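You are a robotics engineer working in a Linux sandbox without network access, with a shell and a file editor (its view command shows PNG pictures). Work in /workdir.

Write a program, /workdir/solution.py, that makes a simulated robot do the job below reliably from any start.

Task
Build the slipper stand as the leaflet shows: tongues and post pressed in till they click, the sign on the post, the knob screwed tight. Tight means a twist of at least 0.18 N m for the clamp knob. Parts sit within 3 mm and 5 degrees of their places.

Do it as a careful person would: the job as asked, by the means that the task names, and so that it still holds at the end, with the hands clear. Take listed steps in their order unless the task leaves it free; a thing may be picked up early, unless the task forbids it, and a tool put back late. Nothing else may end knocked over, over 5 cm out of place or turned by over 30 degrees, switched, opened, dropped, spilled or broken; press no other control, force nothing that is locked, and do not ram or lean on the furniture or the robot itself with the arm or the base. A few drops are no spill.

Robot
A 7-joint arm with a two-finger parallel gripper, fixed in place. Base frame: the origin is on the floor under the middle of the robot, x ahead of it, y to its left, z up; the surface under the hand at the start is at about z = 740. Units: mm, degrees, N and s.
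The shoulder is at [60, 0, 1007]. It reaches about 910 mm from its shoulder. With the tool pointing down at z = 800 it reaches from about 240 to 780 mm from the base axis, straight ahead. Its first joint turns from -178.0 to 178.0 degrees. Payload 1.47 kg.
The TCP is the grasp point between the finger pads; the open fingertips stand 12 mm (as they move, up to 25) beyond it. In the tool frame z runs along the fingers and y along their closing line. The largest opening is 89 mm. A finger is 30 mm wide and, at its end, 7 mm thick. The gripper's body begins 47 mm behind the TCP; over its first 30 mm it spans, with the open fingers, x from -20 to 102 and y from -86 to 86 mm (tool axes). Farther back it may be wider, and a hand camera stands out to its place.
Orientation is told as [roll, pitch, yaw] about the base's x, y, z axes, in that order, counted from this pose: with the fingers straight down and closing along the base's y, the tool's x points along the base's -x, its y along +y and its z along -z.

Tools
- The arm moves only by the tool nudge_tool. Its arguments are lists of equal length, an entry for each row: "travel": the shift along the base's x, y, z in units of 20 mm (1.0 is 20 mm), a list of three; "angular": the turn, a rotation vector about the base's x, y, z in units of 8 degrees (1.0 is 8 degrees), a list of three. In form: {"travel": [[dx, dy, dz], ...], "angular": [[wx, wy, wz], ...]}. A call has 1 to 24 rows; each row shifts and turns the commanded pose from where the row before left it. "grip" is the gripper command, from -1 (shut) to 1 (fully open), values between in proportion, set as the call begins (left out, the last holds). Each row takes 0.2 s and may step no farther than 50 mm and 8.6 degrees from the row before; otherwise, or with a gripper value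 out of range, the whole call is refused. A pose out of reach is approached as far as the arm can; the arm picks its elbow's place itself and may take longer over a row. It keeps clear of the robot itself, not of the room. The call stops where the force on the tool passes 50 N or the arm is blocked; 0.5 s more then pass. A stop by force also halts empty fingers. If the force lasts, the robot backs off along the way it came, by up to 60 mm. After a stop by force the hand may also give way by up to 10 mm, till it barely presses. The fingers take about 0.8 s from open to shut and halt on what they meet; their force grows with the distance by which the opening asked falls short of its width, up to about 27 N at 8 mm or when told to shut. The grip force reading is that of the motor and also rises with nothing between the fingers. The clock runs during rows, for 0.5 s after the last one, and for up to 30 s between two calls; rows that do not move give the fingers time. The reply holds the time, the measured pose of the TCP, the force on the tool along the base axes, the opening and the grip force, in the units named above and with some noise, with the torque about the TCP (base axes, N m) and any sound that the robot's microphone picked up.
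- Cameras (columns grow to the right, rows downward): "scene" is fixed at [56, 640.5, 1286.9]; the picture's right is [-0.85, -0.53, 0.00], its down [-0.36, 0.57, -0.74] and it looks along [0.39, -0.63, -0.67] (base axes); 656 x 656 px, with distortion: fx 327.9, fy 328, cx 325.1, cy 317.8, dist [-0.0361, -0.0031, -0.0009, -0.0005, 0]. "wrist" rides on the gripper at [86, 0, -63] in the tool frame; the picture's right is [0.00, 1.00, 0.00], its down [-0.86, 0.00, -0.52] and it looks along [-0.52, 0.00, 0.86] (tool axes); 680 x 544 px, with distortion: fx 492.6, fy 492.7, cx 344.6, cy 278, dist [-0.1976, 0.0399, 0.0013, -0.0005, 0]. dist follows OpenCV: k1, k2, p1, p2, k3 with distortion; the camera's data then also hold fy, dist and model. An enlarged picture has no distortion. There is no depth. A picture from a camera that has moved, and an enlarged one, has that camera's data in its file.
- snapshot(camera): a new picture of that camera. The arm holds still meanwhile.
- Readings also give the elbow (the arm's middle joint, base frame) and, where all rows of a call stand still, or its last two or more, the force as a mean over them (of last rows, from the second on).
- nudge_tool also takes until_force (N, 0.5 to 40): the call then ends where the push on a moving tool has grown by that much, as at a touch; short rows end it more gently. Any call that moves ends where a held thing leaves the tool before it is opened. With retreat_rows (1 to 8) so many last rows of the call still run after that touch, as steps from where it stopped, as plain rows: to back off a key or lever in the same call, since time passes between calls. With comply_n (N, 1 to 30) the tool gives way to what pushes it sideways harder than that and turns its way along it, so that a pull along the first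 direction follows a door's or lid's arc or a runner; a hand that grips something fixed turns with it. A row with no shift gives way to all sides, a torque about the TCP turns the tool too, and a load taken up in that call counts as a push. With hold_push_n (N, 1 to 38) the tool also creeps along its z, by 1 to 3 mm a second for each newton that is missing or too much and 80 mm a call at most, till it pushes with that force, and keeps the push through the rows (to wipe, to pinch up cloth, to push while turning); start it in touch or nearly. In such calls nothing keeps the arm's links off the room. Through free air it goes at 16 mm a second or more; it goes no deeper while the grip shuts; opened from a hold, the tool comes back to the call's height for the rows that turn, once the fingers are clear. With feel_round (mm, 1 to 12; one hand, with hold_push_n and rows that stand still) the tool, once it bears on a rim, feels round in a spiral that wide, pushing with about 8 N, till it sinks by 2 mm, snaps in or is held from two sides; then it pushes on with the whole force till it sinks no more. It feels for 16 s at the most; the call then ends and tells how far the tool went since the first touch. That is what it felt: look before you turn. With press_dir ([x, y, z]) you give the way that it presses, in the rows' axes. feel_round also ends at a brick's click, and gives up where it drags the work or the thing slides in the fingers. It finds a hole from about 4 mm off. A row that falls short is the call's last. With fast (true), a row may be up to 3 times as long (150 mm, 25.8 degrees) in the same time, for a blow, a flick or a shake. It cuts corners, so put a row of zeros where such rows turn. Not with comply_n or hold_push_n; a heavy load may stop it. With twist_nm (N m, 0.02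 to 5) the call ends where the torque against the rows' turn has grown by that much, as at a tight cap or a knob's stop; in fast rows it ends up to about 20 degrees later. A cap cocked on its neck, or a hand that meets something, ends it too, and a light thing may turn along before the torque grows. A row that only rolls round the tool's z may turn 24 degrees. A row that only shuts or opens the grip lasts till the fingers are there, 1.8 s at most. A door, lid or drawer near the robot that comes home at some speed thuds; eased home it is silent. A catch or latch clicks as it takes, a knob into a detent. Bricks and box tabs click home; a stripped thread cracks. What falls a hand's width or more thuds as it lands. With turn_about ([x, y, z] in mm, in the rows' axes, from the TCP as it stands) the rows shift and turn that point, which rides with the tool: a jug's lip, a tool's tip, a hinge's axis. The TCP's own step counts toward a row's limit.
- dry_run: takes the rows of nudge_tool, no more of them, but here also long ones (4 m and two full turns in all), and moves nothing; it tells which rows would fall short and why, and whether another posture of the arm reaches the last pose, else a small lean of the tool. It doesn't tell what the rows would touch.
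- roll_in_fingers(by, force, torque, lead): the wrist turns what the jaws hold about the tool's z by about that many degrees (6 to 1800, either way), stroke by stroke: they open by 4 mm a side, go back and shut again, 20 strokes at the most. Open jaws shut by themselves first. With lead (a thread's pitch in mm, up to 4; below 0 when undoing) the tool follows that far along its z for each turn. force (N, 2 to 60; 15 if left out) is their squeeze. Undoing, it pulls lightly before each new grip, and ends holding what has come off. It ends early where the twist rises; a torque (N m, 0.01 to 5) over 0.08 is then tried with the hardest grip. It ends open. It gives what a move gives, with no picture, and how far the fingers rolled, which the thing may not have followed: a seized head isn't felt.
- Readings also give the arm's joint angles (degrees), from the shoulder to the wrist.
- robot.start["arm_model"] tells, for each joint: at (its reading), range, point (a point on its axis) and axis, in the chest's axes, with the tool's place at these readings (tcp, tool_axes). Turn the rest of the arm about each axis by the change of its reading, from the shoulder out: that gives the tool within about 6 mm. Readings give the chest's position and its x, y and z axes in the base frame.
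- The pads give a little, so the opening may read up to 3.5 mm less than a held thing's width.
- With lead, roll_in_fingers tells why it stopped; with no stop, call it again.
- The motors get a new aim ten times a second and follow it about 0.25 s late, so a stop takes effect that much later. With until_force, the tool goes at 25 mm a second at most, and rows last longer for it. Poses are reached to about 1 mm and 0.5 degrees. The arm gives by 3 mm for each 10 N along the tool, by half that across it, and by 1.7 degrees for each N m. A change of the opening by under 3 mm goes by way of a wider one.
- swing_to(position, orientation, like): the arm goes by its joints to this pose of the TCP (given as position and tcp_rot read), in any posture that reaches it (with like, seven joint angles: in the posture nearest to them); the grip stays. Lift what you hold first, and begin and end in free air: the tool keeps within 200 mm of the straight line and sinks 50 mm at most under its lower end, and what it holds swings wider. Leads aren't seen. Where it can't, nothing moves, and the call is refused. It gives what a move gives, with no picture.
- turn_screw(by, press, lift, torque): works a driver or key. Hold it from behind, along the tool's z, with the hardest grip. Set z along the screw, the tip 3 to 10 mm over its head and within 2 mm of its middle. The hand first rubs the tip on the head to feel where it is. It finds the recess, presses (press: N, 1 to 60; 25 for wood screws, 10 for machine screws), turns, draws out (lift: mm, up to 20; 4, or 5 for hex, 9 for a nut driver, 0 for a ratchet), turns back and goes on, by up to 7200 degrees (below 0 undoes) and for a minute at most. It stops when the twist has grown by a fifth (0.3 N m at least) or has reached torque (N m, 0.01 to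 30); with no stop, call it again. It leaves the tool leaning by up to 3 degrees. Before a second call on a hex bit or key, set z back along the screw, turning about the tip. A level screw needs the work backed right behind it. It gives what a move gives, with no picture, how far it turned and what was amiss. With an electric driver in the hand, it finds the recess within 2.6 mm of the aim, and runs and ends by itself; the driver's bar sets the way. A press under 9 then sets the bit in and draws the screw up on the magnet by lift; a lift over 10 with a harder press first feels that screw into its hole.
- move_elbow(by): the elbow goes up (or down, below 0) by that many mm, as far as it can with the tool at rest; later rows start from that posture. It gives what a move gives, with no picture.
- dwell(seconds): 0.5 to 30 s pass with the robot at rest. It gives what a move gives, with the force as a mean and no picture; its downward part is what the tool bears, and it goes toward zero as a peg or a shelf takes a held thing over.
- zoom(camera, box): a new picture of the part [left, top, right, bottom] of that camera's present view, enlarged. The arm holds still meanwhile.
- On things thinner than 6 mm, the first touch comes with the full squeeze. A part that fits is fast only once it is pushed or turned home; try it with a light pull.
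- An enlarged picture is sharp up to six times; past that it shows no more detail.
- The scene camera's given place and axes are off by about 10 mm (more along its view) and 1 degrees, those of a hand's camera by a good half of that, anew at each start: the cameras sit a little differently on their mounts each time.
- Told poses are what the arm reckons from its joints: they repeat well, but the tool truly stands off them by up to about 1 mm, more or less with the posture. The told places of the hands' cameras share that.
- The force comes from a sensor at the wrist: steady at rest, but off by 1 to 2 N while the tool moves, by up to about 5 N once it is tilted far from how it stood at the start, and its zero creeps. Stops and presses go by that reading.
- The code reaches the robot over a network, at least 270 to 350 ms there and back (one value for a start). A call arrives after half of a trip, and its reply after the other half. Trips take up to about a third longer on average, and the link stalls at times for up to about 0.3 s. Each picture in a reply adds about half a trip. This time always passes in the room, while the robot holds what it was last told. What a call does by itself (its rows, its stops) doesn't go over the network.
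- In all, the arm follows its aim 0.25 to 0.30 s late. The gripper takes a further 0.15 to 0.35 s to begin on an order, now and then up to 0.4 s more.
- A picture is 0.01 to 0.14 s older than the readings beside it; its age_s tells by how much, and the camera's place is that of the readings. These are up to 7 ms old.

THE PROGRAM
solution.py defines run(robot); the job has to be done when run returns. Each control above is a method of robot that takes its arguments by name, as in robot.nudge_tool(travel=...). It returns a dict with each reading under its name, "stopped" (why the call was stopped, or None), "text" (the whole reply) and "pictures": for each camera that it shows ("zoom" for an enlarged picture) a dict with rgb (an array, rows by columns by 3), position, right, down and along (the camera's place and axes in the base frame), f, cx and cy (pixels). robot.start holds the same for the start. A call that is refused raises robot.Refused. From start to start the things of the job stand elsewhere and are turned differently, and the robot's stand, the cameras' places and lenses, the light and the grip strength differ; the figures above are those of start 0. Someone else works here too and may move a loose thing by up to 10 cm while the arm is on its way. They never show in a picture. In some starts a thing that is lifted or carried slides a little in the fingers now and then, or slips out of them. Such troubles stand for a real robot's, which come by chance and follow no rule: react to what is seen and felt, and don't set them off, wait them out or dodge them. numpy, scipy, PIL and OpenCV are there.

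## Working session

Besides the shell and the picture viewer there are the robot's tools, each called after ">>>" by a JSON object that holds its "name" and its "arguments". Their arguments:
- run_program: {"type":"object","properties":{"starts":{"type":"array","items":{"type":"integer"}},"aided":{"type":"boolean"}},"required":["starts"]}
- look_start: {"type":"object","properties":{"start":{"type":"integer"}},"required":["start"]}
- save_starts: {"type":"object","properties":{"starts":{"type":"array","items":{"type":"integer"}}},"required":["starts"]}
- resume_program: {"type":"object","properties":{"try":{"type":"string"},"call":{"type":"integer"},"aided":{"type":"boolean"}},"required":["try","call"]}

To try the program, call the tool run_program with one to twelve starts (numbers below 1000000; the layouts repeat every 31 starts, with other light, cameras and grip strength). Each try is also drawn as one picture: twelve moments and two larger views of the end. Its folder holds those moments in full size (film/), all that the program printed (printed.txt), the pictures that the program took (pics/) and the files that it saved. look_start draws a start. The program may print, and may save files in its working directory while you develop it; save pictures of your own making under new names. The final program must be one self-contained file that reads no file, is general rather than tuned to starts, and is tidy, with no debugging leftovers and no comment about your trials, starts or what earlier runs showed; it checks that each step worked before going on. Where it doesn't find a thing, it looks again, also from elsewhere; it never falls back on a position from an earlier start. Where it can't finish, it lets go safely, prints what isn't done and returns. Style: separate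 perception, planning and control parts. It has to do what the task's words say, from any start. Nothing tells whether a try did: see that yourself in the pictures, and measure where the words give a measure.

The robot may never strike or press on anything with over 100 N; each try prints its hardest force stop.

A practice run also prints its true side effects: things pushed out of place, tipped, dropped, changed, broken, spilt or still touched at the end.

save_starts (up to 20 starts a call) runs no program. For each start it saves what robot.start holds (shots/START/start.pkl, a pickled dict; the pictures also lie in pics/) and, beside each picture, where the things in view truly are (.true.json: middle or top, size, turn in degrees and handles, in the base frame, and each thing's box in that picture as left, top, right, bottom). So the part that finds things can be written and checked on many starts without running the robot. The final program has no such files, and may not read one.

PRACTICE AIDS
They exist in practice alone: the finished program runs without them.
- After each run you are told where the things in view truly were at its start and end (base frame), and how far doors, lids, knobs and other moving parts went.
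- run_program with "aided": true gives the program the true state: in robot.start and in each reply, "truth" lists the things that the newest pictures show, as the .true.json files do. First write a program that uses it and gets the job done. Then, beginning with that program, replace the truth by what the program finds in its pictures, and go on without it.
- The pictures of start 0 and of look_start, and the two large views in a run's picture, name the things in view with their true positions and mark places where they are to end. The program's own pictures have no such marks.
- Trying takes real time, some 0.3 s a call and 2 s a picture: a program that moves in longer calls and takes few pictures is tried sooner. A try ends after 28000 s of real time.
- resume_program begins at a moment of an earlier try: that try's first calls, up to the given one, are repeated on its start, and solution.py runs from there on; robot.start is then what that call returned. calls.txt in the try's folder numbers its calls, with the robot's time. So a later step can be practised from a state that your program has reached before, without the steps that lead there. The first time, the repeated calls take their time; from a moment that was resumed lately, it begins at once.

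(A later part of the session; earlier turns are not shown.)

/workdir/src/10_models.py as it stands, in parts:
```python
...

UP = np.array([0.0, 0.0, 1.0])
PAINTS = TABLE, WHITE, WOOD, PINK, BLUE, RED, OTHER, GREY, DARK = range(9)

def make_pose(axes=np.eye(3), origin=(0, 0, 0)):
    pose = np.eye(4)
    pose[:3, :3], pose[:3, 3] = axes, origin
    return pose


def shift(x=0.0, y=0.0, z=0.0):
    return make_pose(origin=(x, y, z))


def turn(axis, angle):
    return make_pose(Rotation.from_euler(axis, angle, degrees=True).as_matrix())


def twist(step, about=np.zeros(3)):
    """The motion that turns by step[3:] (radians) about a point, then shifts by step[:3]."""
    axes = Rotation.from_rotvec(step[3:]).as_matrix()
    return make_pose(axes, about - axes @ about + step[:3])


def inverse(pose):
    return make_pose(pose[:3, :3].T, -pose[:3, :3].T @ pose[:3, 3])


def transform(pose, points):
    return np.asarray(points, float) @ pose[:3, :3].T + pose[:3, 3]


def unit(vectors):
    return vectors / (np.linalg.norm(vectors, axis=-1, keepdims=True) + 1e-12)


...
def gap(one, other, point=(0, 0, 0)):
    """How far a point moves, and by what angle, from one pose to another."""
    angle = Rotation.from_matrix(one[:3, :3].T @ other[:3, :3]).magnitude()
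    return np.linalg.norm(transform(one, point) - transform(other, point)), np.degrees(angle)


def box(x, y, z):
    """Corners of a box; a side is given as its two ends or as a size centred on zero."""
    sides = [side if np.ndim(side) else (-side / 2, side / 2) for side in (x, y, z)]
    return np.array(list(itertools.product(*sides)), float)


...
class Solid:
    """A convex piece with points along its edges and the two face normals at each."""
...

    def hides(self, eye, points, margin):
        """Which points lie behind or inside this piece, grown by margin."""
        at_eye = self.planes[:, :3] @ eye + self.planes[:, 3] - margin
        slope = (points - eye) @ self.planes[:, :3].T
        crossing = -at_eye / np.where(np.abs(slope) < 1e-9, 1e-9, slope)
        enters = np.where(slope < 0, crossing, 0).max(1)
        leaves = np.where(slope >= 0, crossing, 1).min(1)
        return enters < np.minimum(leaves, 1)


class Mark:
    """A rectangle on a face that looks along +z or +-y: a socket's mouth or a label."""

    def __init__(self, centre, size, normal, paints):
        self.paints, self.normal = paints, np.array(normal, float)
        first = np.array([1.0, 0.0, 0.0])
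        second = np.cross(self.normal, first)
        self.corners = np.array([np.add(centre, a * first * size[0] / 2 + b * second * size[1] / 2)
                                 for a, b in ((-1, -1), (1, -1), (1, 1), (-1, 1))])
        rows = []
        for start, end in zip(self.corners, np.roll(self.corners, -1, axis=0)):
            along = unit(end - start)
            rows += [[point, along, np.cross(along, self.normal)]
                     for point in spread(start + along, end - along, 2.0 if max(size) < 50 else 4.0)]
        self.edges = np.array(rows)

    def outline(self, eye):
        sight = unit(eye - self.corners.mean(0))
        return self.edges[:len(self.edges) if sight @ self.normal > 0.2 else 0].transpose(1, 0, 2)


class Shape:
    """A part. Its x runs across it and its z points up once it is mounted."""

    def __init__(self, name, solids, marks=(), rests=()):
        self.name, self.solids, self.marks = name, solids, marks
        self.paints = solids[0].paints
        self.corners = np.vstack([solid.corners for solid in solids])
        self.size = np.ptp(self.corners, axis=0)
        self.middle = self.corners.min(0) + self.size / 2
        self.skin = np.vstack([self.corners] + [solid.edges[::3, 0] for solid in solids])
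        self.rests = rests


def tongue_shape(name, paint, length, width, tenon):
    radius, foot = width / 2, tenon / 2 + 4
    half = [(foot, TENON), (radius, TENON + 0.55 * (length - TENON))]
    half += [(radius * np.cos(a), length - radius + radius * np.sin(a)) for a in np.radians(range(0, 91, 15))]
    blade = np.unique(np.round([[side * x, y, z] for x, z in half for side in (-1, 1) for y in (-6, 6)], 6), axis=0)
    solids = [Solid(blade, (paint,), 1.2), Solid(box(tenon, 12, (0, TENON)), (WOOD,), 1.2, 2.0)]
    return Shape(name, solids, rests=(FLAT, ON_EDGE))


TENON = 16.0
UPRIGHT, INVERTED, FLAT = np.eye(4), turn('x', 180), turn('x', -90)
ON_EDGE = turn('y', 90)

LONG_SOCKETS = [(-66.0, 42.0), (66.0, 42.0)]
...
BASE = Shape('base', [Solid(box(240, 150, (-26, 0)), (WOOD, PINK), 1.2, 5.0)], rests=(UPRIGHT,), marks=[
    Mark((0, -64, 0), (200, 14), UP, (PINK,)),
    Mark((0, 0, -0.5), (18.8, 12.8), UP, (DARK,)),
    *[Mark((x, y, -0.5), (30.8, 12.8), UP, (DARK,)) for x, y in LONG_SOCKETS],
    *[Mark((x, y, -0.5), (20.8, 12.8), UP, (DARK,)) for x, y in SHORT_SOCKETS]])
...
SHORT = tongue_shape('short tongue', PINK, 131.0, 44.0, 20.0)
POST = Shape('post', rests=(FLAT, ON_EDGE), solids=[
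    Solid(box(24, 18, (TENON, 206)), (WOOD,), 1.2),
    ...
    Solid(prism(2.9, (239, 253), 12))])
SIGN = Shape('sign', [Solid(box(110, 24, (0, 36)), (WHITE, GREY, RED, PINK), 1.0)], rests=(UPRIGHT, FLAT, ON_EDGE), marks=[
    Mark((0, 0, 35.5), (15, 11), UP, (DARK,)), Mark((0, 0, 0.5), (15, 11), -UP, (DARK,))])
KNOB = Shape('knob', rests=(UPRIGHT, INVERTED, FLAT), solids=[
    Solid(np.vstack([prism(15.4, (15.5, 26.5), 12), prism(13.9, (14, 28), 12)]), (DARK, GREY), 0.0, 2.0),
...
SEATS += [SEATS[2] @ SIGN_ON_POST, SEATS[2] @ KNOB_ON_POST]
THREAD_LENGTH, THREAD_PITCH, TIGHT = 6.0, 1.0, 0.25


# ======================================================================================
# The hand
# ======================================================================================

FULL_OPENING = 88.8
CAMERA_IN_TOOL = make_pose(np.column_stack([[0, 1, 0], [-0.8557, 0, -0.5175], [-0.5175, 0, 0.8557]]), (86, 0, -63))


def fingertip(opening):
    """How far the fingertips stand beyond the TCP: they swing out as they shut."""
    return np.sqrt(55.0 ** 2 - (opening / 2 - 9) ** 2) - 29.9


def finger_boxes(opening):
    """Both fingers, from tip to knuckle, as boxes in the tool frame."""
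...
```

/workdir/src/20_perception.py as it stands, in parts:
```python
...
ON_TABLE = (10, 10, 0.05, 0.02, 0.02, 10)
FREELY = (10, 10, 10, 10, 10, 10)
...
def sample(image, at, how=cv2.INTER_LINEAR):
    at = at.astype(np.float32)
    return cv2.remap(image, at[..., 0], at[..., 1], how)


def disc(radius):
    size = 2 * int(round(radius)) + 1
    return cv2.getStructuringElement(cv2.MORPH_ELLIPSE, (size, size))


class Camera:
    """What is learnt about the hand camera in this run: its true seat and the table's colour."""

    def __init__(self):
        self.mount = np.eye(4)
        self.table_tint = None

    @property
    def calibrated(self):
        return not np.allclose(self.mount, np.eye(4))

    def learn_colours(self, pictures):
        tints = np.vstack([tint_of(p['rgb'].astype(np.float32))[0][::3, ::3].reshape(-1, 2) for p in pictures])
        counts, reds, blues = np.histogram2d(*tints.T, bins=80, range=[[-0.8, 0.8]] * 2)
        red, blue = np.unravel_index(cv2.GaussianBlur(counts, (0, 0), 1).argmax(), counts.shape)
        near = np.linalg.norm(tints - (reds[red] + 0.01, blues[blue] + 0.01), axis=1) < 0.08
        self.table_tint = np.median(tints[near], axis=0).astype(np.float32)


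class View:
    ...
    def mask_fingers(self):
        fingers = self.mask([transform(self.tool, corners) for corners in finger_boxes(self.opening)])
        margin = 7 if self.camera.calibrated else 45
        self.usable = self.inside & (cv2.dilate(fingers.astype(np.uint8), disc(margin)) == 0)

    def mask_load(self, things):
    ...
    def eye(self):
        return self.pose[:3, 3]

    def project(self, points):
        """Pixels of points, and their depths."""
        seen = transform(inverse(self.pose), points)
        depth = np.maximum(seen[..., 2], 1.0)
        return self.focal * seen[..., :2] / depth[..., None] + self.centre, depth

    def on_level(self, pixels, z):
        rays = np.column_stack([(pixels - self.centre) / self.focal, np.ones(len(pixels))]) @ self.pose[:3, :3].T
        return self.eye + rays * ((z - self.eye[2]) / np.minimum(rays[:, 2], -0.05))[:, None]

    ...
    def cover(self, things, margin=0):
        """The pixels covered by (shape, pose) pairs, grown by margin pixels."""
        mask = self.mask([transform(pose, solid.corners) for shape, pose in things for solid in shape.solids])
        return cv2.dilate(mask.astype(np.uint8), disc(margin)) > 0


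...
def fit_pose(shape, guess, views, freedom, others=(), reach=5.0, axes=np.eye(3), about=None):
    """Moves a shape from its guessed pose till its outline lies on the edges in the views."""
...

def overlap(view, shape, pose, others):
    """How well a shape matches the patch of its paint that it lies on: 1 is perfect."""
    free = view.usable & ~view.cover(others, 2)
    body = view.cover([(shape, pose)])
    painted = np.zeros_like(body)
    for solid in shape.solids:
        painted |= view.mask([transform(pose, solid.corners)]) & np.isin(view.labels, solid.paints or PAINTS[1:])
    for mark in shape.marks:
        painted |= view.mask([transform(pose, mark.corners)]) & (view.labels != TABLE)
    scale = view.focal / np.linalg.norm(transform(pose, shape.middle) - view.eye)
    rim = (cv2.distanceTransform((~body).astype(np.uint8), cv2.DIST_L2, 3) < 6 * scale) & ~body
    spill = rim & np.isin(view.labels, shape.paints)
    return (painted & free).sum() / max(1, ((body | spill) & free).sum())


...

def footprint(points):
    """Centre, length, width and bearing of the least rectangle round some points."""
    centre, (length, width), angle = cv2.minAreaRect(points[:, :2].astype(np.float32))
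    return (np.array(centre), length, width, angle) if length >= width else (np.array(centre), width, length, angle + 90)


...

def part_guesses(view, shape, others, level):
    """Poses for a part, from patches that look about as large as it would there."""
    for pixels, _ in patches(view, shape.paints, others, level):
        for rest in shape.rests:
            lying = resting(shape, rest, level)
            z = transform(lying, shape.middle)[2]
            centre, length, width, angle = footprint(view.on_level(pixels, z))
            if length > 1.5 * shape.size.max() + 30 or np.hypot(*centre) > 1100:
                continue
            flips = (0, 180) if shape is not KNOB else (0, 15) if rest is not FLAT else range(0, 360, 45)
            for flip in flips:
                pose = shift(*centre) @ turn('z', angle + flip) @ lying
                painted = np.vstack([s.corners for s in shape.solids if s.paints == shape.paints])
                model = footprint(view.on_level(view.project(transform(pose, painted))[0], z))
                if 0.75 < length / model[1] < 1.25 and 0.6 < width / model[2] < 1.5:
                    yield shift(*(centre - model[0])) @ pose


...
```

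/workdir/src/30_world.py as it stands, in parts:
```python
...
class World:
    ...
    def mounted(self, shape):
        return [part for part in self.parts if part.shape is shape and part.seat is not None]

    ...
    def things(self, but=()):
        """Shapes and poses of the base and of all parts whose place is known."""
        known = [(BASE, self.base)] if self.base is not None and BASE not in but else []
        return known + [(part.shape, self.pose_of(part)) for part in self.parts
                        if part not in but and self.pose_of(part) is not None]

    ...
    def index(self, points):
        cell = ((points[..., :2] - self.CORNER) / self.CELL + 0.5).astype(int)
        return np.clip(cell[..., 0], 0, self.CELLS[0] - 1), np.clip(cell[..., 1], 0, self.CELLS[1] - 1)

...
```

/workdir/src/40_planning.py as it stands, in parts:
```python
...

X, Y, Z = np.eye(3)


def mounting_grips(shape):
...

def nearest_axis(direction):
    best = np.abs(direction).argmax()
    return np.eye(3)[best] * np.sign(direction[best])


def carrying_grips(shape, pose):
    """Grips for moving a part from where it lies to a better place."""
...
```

View /workdir/pics/a.png

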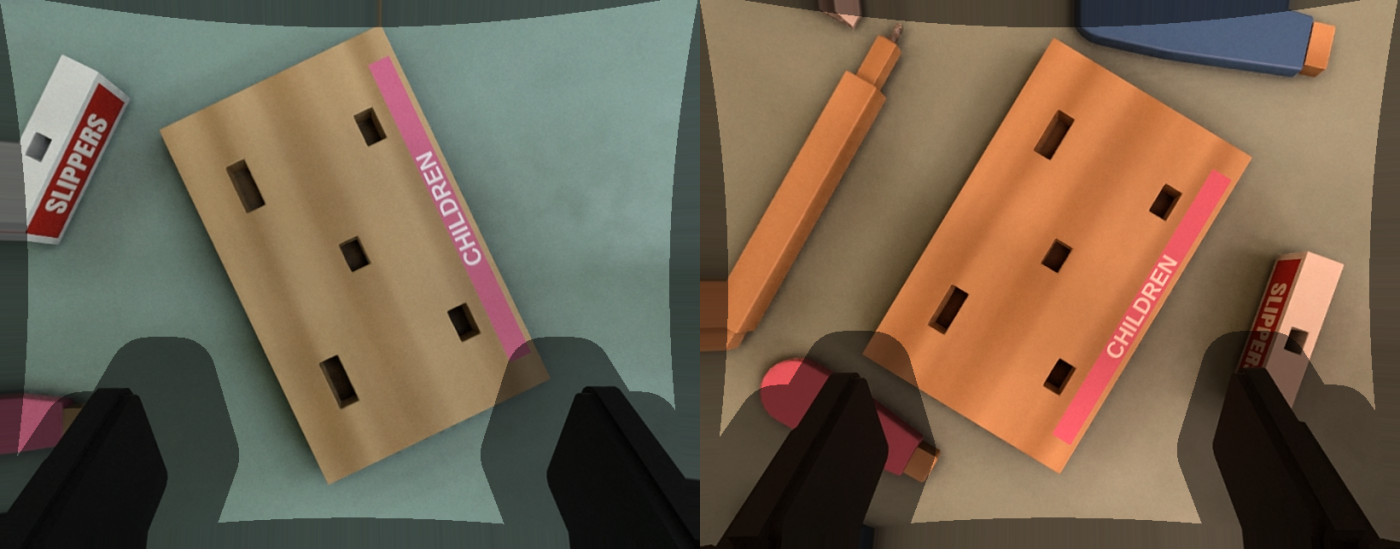

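```bash
cd /workdir; cp -r src dev/src_before_recovery; python3 - <<'E'
p='src/10_models.py'; s=open(p).read()
a=s.index('    def hides('); b=s.index('class Mark')
s=s[:a]+'''    def crossings(self, eye, points, margin=0.0):
        """Where the rays from eye to points enter and leave this piece, grown by margin; 1 is at the points."""
        at_eye = self.planes[:, :3] @ eye + self.planes[:, 3] - margin
        slope = (points - eye) @ self.planes[:, :3].T
        crossing = -at_eye / np.where(np.abs(slope) < 1e-9, 1e-9, slope)
        return np.where(slope < 0, crossing, 0).max(1), np.where(slope >= 0, crossing, np.inf).min(1)

    def hides(self, eye, points, margin):
        enters, leaves = self.crossings(eye, points, margin)
        return enters < np.minimum(leaves, 1)


'''+s[b:]
s=s.replace('''    """A part. Its x runs across it and its z points up once it is mounted."""

    def __init__(self, name, solids, marks=(), rests=()):
''','''    """A part. Its x runs across it and its z points up once it is mounted.

    It looks alike when turned about z by period. Its rests are the ways to lay it down: the first is the
    one it is mounted from, and each of the others is a step away from an earlier one.
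    """

    def __init__(self, name, solids, rests, marks=(), period=180):
''')
s=s.replace('''        self.rests = rests
''','''        self.rests, self.alike = rests, [turn('z', angle) for angle in range(0, 360, period)]
''')
s=s.replace("return Shape(name, solids, rests=(FLAT, ON_EDGE))","return Shape(name, solids, rests=(FLAT, *TOPPLING, ON_EDGE))")
s=s.replace("""UPRIGHT, INVERTED, FLAT = np.eye(4), turn('x', 180), turn('x', -90)
ON_EDGE = turn('y', 90)
""","""UPRIGHT, INVERTED, FLAT, ON_EDGE = np.eye(4), turn('x', 180), turn('x', -90), turn('y', 90)
TOPPLING = [FLAT @ turn('z', lean) for lean in (38, -38)]
""")
s=s.replace("POST = Shape('post', rests=(FLAT, ON_EDGE), solids=[","POST = Shape('post', rests=(FLAT, *TOPPLING, ON_EDGE), solids=[")
s=s.replace("""SIGN = Shape('sign', [Solid(box(110, 24, (0, 36)), (WHITE, GREY, RED, PINK), 1.0)], rests=(UPRIGHT, FLAT, ON_EDGE), marks=[
    Mark((0, 0, 35.5), (15, 11), UP, (DARK,)), Mark((0, 0, 0.5), (15, 11), -UP, (DARK,))])
KNOB = Shape('knob', rests=(UPRIGHT, INVERTED, FLAT), solids=[""","""SIGN = Shape('sign', rests=(UPRIGHT, ON_EDGE, FLAT, INVERTED),
             solids=[Solid(box(110, 24, (0, 36)), (WHITE, GREY, RED, PINK), 1.0)],
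             marks=[Mark((0, 0, 35.5), (15, 11), UP, (DARK,)), Mark((0, 0, 0.5), (15, 11), -UP, (DARK,))])
KNOB = Shape('knob', rests=(UPRIGHT, FLAT, INVERTED), period=30, solids=[""")
s=s.replace("Mark((0, -64, 0), (200, 14), UP, (PINK,))","Mark((0, -64, 0), (200, 14), UP, (PINK, WHITE))")
s=s.replace('''def box(x, y, z):''','''def nearest_axis(direction):
    best = np.abs(direction).argmax()
    return np.eye(3)[best] * np.sign(direction[best])


def box(x, y, z):''')
s=s.replace("UP = np.array([0.0, 0.0, 1.0])\n","X, Y, Z = np.eye(3)\nUP = Z\n")
s=s.replace('''THREAD_LENGTH, THREAD_PITCH, TIGHT = 6.0, 1.0, 0.25
''','''THREAD_LENGTH, THREAD_PITCH, TIGHT = 6.0, 1.0, 0.25


def resting(shape, rest, level):
    """The shape in one of its rests, its middle over the origin and its length along x."""
    spans = np.ptp(transform(rest, shape.corners), axis=0)
    pose = turn('z', 90 if spans[1] > spans[0] + 5 else 0) @ rest
    middle = transform(pose, shape.middle)
    return shift(-middle[0], -middle[1], level - transform(pose, shape.corners)[:, 2].min()) @ pose


def laid_flat(shape, pose, level):
    """The pose that a part settles into when it is let go at this pose."""
    down = max((turned[:3, :3] @ nearest_axis(-turned[2, :3]) for turned in pose @ np.array(shape.alike)), key=lambda d: -d[2])
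    pose = twist(np.r_[0, 0, 0, Rotation.align_vectors([-UP], [down])[0].as_rotvec()], transform(pose, shape.middle)) @ pose
    return shift(z=level - transform(pose, shape.corners)[:, 2].min()) @ pose
''')
open(p,'w').write(s)

p='src/20_perception.py'; s=open(p).read()
s=s.replace('''class Camera:''','''def grow(mask, radius):
    return cv2.dilate(mask.astype(np.uint8), disc(radius)) > 0


class Camera:''',1)
s=s.replace('''        margin = 7 if self.camera.calibrated else 45
        self.usable = self.inside & (cv2.dilate(fingers.astype(np.uint8), disc(margin)) == 0)
''','''        self.usable = self.inside & ~grow(fingers, 7 if self.camera.calibrated else 45)
''')
s=s.replace('''    def on_level(self, pixels, z):
        rays = np.column_stack([(pixels - self.centre) / self.focal, np.ones(len(pixels))]) @ self.pose[:3, :3].T
''','''    def rays(self, pixels):
        return np.column_stack([(pixels - self.centre) / self.focal, np.ones(len(pixels))]) @ self.pose[:3, :3].T

    def on_level(self, pixels, z):
        rays = self.rays(pixels)
''')
s=s.replace('''        mask = self.mask([transform(pose, solid.corners) for shape, pose in things for solid in shape.solids])
        return cv2.dilate(mask.astype(np.uint8), disc(margin)) > 0
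''','''        return grow(self.mask([transform(pose, solid.corners) for shape, pose in things for solid in shape.solids]), margin)

    def paints(self, paints):
        return cv2.LUT(self.labels, np.isin(np.arange(256), paints).astype(np.uint8)) > 0

    def depths(self, shape, pose):
        """How far away a shape's surface is at each pixel; infinite beside it."""
        depths, back = np.full(self.labels.shape, np.inf, np.float32), inverse(pose)
        for solid in shape.solids:
            rows, columns = np.nonzero(self.mask([transform(pose, solid.corners)]))
            ahead = transform(back, self.eye + self.rays(np.column_stack([columns, rows])))
            depths[rows, columns] = np.minimum(depths[rows, columns], solid.crossings(transform(back, self.eye), ahead)[0])
        return depths


class Backdrop:
    """What the known things account for in a view: their depths, and which pixels they leave fresh."""

    def __init__(self, view, things):
        self.view, self.things = view, []
        self.depths = np.full(view.labels.shape, np.inf, np.float32)
        self.fresh, self.outlines = view.usable.copy(), np.zeros_like(view.usable)
        for thing in things:
            self.add(*thing)

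    def add(self, shape, pose):
        view = self.view
        self.things.append((shape, pose))
        self.depths = np.minimum(self.depths, view.depths(shape, pose))
        for piece in (*shape.solids, *shape.marks):
            mask = view.mask([transform(pose, piece.corners)])
            if mask.any():
                wider = grow(mask, 4)
                self.fresh &= ~(wider & view.paints((WOOD,) if piece in BASE.solids else (*piece.paints, DARK, GREY)))
                self.outlines |= wider & grow(~mask, 4)
''')
a=s.index('def overlap('); b=s.index('def footprint(')
s=s[:a]+'''def overlap(backdrop, shape, pose):
    """How well a shape matches the patch of its paint that it lies on (1 is perfect), and how much of it shows."""
    view = backdrop.view
    depths = view.depths(shape, pose)
    body = np.isfinite(depths)
    showing = body & view.usable & ~grow(body & (backdrop.depths < depths - 2), 2)
    painted = np.zeros_like(body)
    for solid in shape.solids:
        painted |= view.mask([transform(pose, solid.corners)]) & view.paints(solid.paints or PAINTS[1:])
    for mark in shape.marks:
        painted |= view.mask([transform(pose, mark.corners)]) & (view.labels != TABLE)
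    scale = view.focal / np.linalg.norm(transform(pose, shape.middle) - view.eye)
    rim = (cv2.distanceTransform((~body).astype(np.uint8), cv2.DIST_L2, 3) < 6 * scale) & ~body
    spill = rim & backdrop.fresh & view.paints(shape.paints)
    in_frame = np.mean(np.abs(view.project(transform(pose, shape.skin))[0] / view.centre - 1).max(1) < 1)
    return (painted & showing).sum() / max(1, (showing | spill).sum()), in_frame * showing.sum() / max(1, body.sum())


def paint_match(backdrops, shape, pose):
    """The overlap in several views, each weighted by how much of the shape it shows; None if they hardly do."""
    matches, shares = np.transpose([overlap(backdrop, shape, pose) for backdrop in backdrops])
    return np.average(matches, weights=shares ** 2) if shares.max() > 0.25 else None


def patches(backdrop, paints):
    """The outlines of the fresh patches of these paints."""
    mask = (backdrop.view.paints(paints) & backdrop.fresh).astype(np.uint8)
    mask = cv2.morphologyEx(cv2.morphologyEx(mask, cv2.MORPH_OPEN, disc(1)), cv2.MORPH_CLOSE, disc(2))
    mask = cv2.morphologyEx(mask, cv2.MORPH_OPEN, disc(3))
    contours = cv2.findContours(mask, cv2.RETR_EXTERNAL, cv2.CHAIN_APPROX_NONE)[0]
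    return [contour[:, 0].astype(float) for contour in contours if len(contour) > 30]


'''+s[b:]
a=s.index('def part_guesses(')
s=s[:a]+'''def part_guesses(backdrop, shape, level):
    """Poses for a part in its usual rest, from patches that look about as large as it would there."""
    view, lying = backdrop.view, resting(shape, shape.rests[0], level)
    z = transform(lying, shape.middle)[2]
    painted = np.vstack([solid.corners for solid in shape.solids if solid.paints == shape.paints])
    for pixels in patches(backdrop, shape.paints):
        centre, length, width, angle = footprint(view.on_level(pixels, z))
        if length > 1.5 * shape.size.max() + 30 or np.hypot(*centre) > 1100:
            continue
        for flip in (0, 15) if shape is KNOB else (0, 180):
            pose = shift(*centre) @ turn('z', angle + flip) @ lying
            model = footprint(view.on_level(view.project(transform(pose, painted))[0], z))
            if 0.75 < length / model[1] < 1.25 and 0.6 < width / model[2] < 1.5:
                yield shift(*(centre - model[0])) @ pose


def distinct(shape, poses, spacing):
    """The poses whose middles are apart from those of all earlier ones."""
    kept = []
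    for pose in poses:
        if all(gap(pose, other, shape.middle)[0] > spacing for other in kept):
            kept.append(pose)
    return kept


def detect(backdrops, shape, level):
    """All places where the views show this shape whole and in its usual rest on the table, the surest first."""
    def shows(backdrop, pose):
        return backdrop.view.shows(transform(pose, shape.corners)).all()

    poses, others = [], backdrops[0].things
    for backdrop in backdrops:
        for guess in part_guesses(backdrop, shape, level):
            fit = fit_pose(shape, guess, [backdrop.view], ON_TABLE, others, reach=7.0)
            new = all(gap(fit.pose, pose)[0] > 4 or gap(fit.pose, pose)[1] > 20 for pose in poses)
            if new and shows(backdrop, fit.pose) and fit.seen > 0.55 and fit.agreement > 0.5:
                if overlap(backdrop, shape, fit.pose)[0] > 0.65:
                    poses.append(fit.pose)
    rated = []
    for pose in poses:
        showing = [backdrop for backdrop in backdrops if shows(backdrop, pose)]
        fit = fit_pose(shape, pose, [backdrop.view for backdrop in showing], ON_TABLE, others, reach=3.0)
        rated.append(((paint_match(showing, shape, fit.pose) or 0) + 0.5 * fit.agreement, fit.pose))
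    return distinct(shape, [pose for _, pose in sorted(rated, key=lambda entry: -entry[0])], 35)


class Search:
    """Finds a part that may lie or lean in any way.

    Random poses climb towards where the part's edges fall on fresh paint and on edges of the pictures.
    ground gives the height of what can bear the part under some points, and open_ground where it can be at all.
    """

    def __init__(self, shape, backdrops, ground, open_ground):
        self.shape, self.backdrops, self.ground, self.open_ground = shape, backdrops, ground, open_ground
        self.random = np.random.default_rng(0)
        solids = [solid for solid in shape.solids if solid.paints]
        palette = sorted({solid.paints for solid in solids})
        points = np.vstack([solid.edges[:, 0] for solid in solids]) - shape.middle
        layers = np.concatenate([[palette.index(solid.paints)] * len(solid.edges) for solid in solids])
        chosen = self.random.choice(len(points), 80, replace=False)
        self.points, self.layers = points[chosen].astype(np.float32), layers[chosen]
        self.sharp = [np.dstack([self._evidence(backdrop, paints) for paints in palette]) for backdrop in backdrops]

    @staticmethod
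    def _evidence(backdrop, paints):
        view = backdrop.view
        painted = view.paints(paints)
        smooth = cv2.GaussianBlur(view.image, (0, 0), 1.2) / view.level
        slope = np.sqrt(sum(cv2.Sobel(smooth, -1, *order, scale=0.125) ** 2 for order in ((1, 0), (0, 1))).sum(2))
        edge = np.clip(slope / 0.04 - 0.3, 0, 1) * ~backdrop.outlines
        near_fresh, near = grow(painted & backdrop.fresh, 2), grow(painted, 2)
        return np.where(near, 0.15 + 0.6 * near_fresh + 0.6 * edge, -1).astype(np.float32)

    def _blurred(self, blur):
        return [cv2.GaussianBlur(image, (0, 0), blur).reshape(image.shape) for image in self.sharp]

    def _bodies(self, turns, places):
        return self.points @ turns.transpose(0, 2, 1).astype(np.float32) + places[:, None].astype(np.float32)

    def _clearance(self, bodies):
        return (bodies[..., 2] - self.ground(bodies)).min(1)

    def _score(self, turns, places, evidence):
        bodies = self._bodies(turns, places)
        total, count = 0.0, 0.7 * len(self.points)
        for backdrop, image in zip(self.backdrops, evidence):
            pixels, depth = backdrop.view.project(bodies)
            at = tuple(np.clip(pixels[..., 1 - k] + 0.5, 0, image.shape[k] - 1).astype(int) for k in (0, 1))
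            showing = backdrop.view.usable[at] & (depth < backdrop.depths[at] + 4)
            total, count = total + (image[(*at, self.layers)] * showing).sum(1), count + showing.sum(1)
        clearance = self._clearance(bodies)
        return total / count - 0.008 * np.minimum(np.abs(clearance), 15) + 0.02 * np.minimum(clearance + 3, 0)

    def _seeds(self, count):
        """Random poses that stand on the ground and cover a pixel of the part's paint."""
        random, spots = self.random, []
        for backdrop in self.backdrops:
            view = backdrop.view
            painted = cv2.erode((view.paints(self.shape.paints) & view.usable).astype(np.uint8), disc(2)) > 0
            painted &= backdrop.fresh | (random.random(painted.shape) < 0.05)
            pixels = np.argwhere(painted)[:, ::-1]
            pixels = pixels[self.open_ground(view.on_level(pixels, self.ground(view.eye[None])[0]))]
            spots.append(np.hstack([np.tile(view.eye, (len(pixels), 1)), view.rays(pixels)]))
        spots = np.vstack(spots)
        if not len(spots):
            return np.zeros((0, 3, 3)), np.zeros((0, 3))
        eyes, rays = np.split(random.choice(spots, count), 2, axis=1)
        faces = Rotation.from_matrix(np.array([UPRIGHT, INVERTED, FLAT, FLAT, ON_EDGE])[random.integers(5, size=count), :3, :3])
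        angles = np.column_stack([random.uniform(0, 360, count), random.exponential(18, count), random.uniform(0, 360, count)])
        turns = (Rotation.from_euler('zxz', angles, degrees=True) * faces).as_matrix()
        bodies = self._bodies(turns, np.zeros((count, 3)))
        anchors = bodies[np.arange(count)[:, None], random.integers(len(self.points), size=(count, 2))].mean(1)
        z = self.ground(eyes * (0, 0, 1)) + random.uniform(0, 26, count) + anchors[:, 2] - bodies[..., 2].min(1)
        places = eyes + rays * ((z - eyes[:, 2]) / np.minimum(rays[:, 2], -0.05))[:, None] - anchors
        places[:, 2] -= self._clearance(self._bodies(turns, places))
        return turns, places

    def candidates(self):
        """Poses that match the views, best first, each with its score."""
        turns, places = self._seeds(30000)
        if not len(turns):
            return []
        levers = np.sqrt((self.points ** 2).sum(1).mean() - (self.points ** 2).mean(0))
        for blur, keep, strides in ((5.0, 160, np.geomspace(9, 3, 14)), (1.5, 50, np.geomspace(3, 0.4, 20))):
            evidence = self._blurred(blur)
            best = np.argsort(-self._score(turns, places, evidence))[:keep]
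            turns, places = turns[best], places[best]
            for stride in strides:
                noise = self.random.normal(0, stride, (keep, 14, 6)) * (self.random.random((keep, 14, 6)) < 0.5)
                noise[:, 0] = 0
                turns = np.repeat(turns, 14, axis=0) @ Rotation.from_rotvec(noise[..., 3:].reshape(-1, 3) / levers).as_matrix()
                places = (places[:, None] + noise[..., :3]).reshape(-1, 3)
                scores = self._score(turns, places, evidence)
                best = scores.reshape(keep, 14).argmax(1) + 14 * np.arange(keep)
                turns, places, scores = turns[best], places[best], scores[best]
        return [(scores[i], make_pose(turns[i], places[i]) @ shift(*-self.shape.middle)) for i in np.argsort(-scores)]

    def best_pose(self, hints=()):
        """The pose that the views bear out best, or None. hints are further poses worth trying."""
        shape, views, others = self.shape, [backdrop.view for backdrop in self.backdrops], self.backdrops[0].things
        guesses = []
        for _, pose in self.candidates():
            if all(unlike(shape, pose, other) for other in guesses) and len(guesses) < 6:
                guesses.append(pose)
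        rated, evidence = [], self._blurred(1.0)
        for guess in [*guesses, *hints]:
            fits = [(fit_pose(shape, guess, views, FREELY, others, reach=3.0), 0.0)]
            flat = laid_flat(shape, fits[0][0].pose, self.ground(transform(guess, shape.middle)[None])[0])
            if np.abs(transform(flat, shape.corners) - transform(fits[0][0].pose, shape.corners)).max() < 7:
                fits.append((fit_pose(shape, flat, views, ON_TABLE, others, reach=3.0), 0.06))
            for fit, favour in fits:
                match = paint_match(self.backdrops, shape, fit.pose) or 0
                score = self._score(fit.pose[None, :3, :3], transform(fit.pose, shape.middle)[None], evidence)[0]
                if match > 0.65 and fit.agreement > 0.4:
                    rated.append((match + score + 0.5 * fit.agreement + favour, fit.pose))
        return max(rated, key=lambda entry: entry[0])[1] if rated else None


def unlike(shape, one, other):
    """Whether two poses of a part differ by more than a fit would mend."""
    corners = transform(other, shape.corners)
    return all(np.abs(transform(one @ alike, shape.corners) - corners).max() > 6 for alike in shape.alike)


def word_upright(backdrops, pose):
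    """Whether the sign's word stands upright at this pose: its middle, the two Ps, is heavier at the top."""
    x, z = np.meshgrid(np.arange(-36, 36, 0.5), np.arange(6, 30, 0.5))
    verdict = 0.0
    for backdrop, side in itertools.product(backdrops, (1, -1)):
        view, face = backdrop.view, transform(pose, np.dstack([x, np.full_like(x, side * SIGN.size[1] / 2), z]))
        facing = side * pose[:3, 1] @ unit(view.eye - face.mean((0, 1)))
        pixels, depth = view.project(face)
        if facing > 0.15 and view.shows(face.reshape(-1, 3)).all():
            showing = sample(backdrop.depths, pixels, cv2.INTER_NEAREST) > depth
            green = sample(view.image, pixels)[..., 1]
            ink = (green > np.mean(np.percentile(green, (20, 90)))) & showing
            middle, ends = ink & (np.abs(x) < 8), ink & (np.abs(x) >= 8)
            if middle.any() and ends.any():
                verdict += facing * showing[np.abs(x) < 8].mean() ** 3 * (z[middle].mean() - z[ends].mean())
    return verdict >= 0
'''
open(p,'w').write(s)
E
```

```text
(no output)
```

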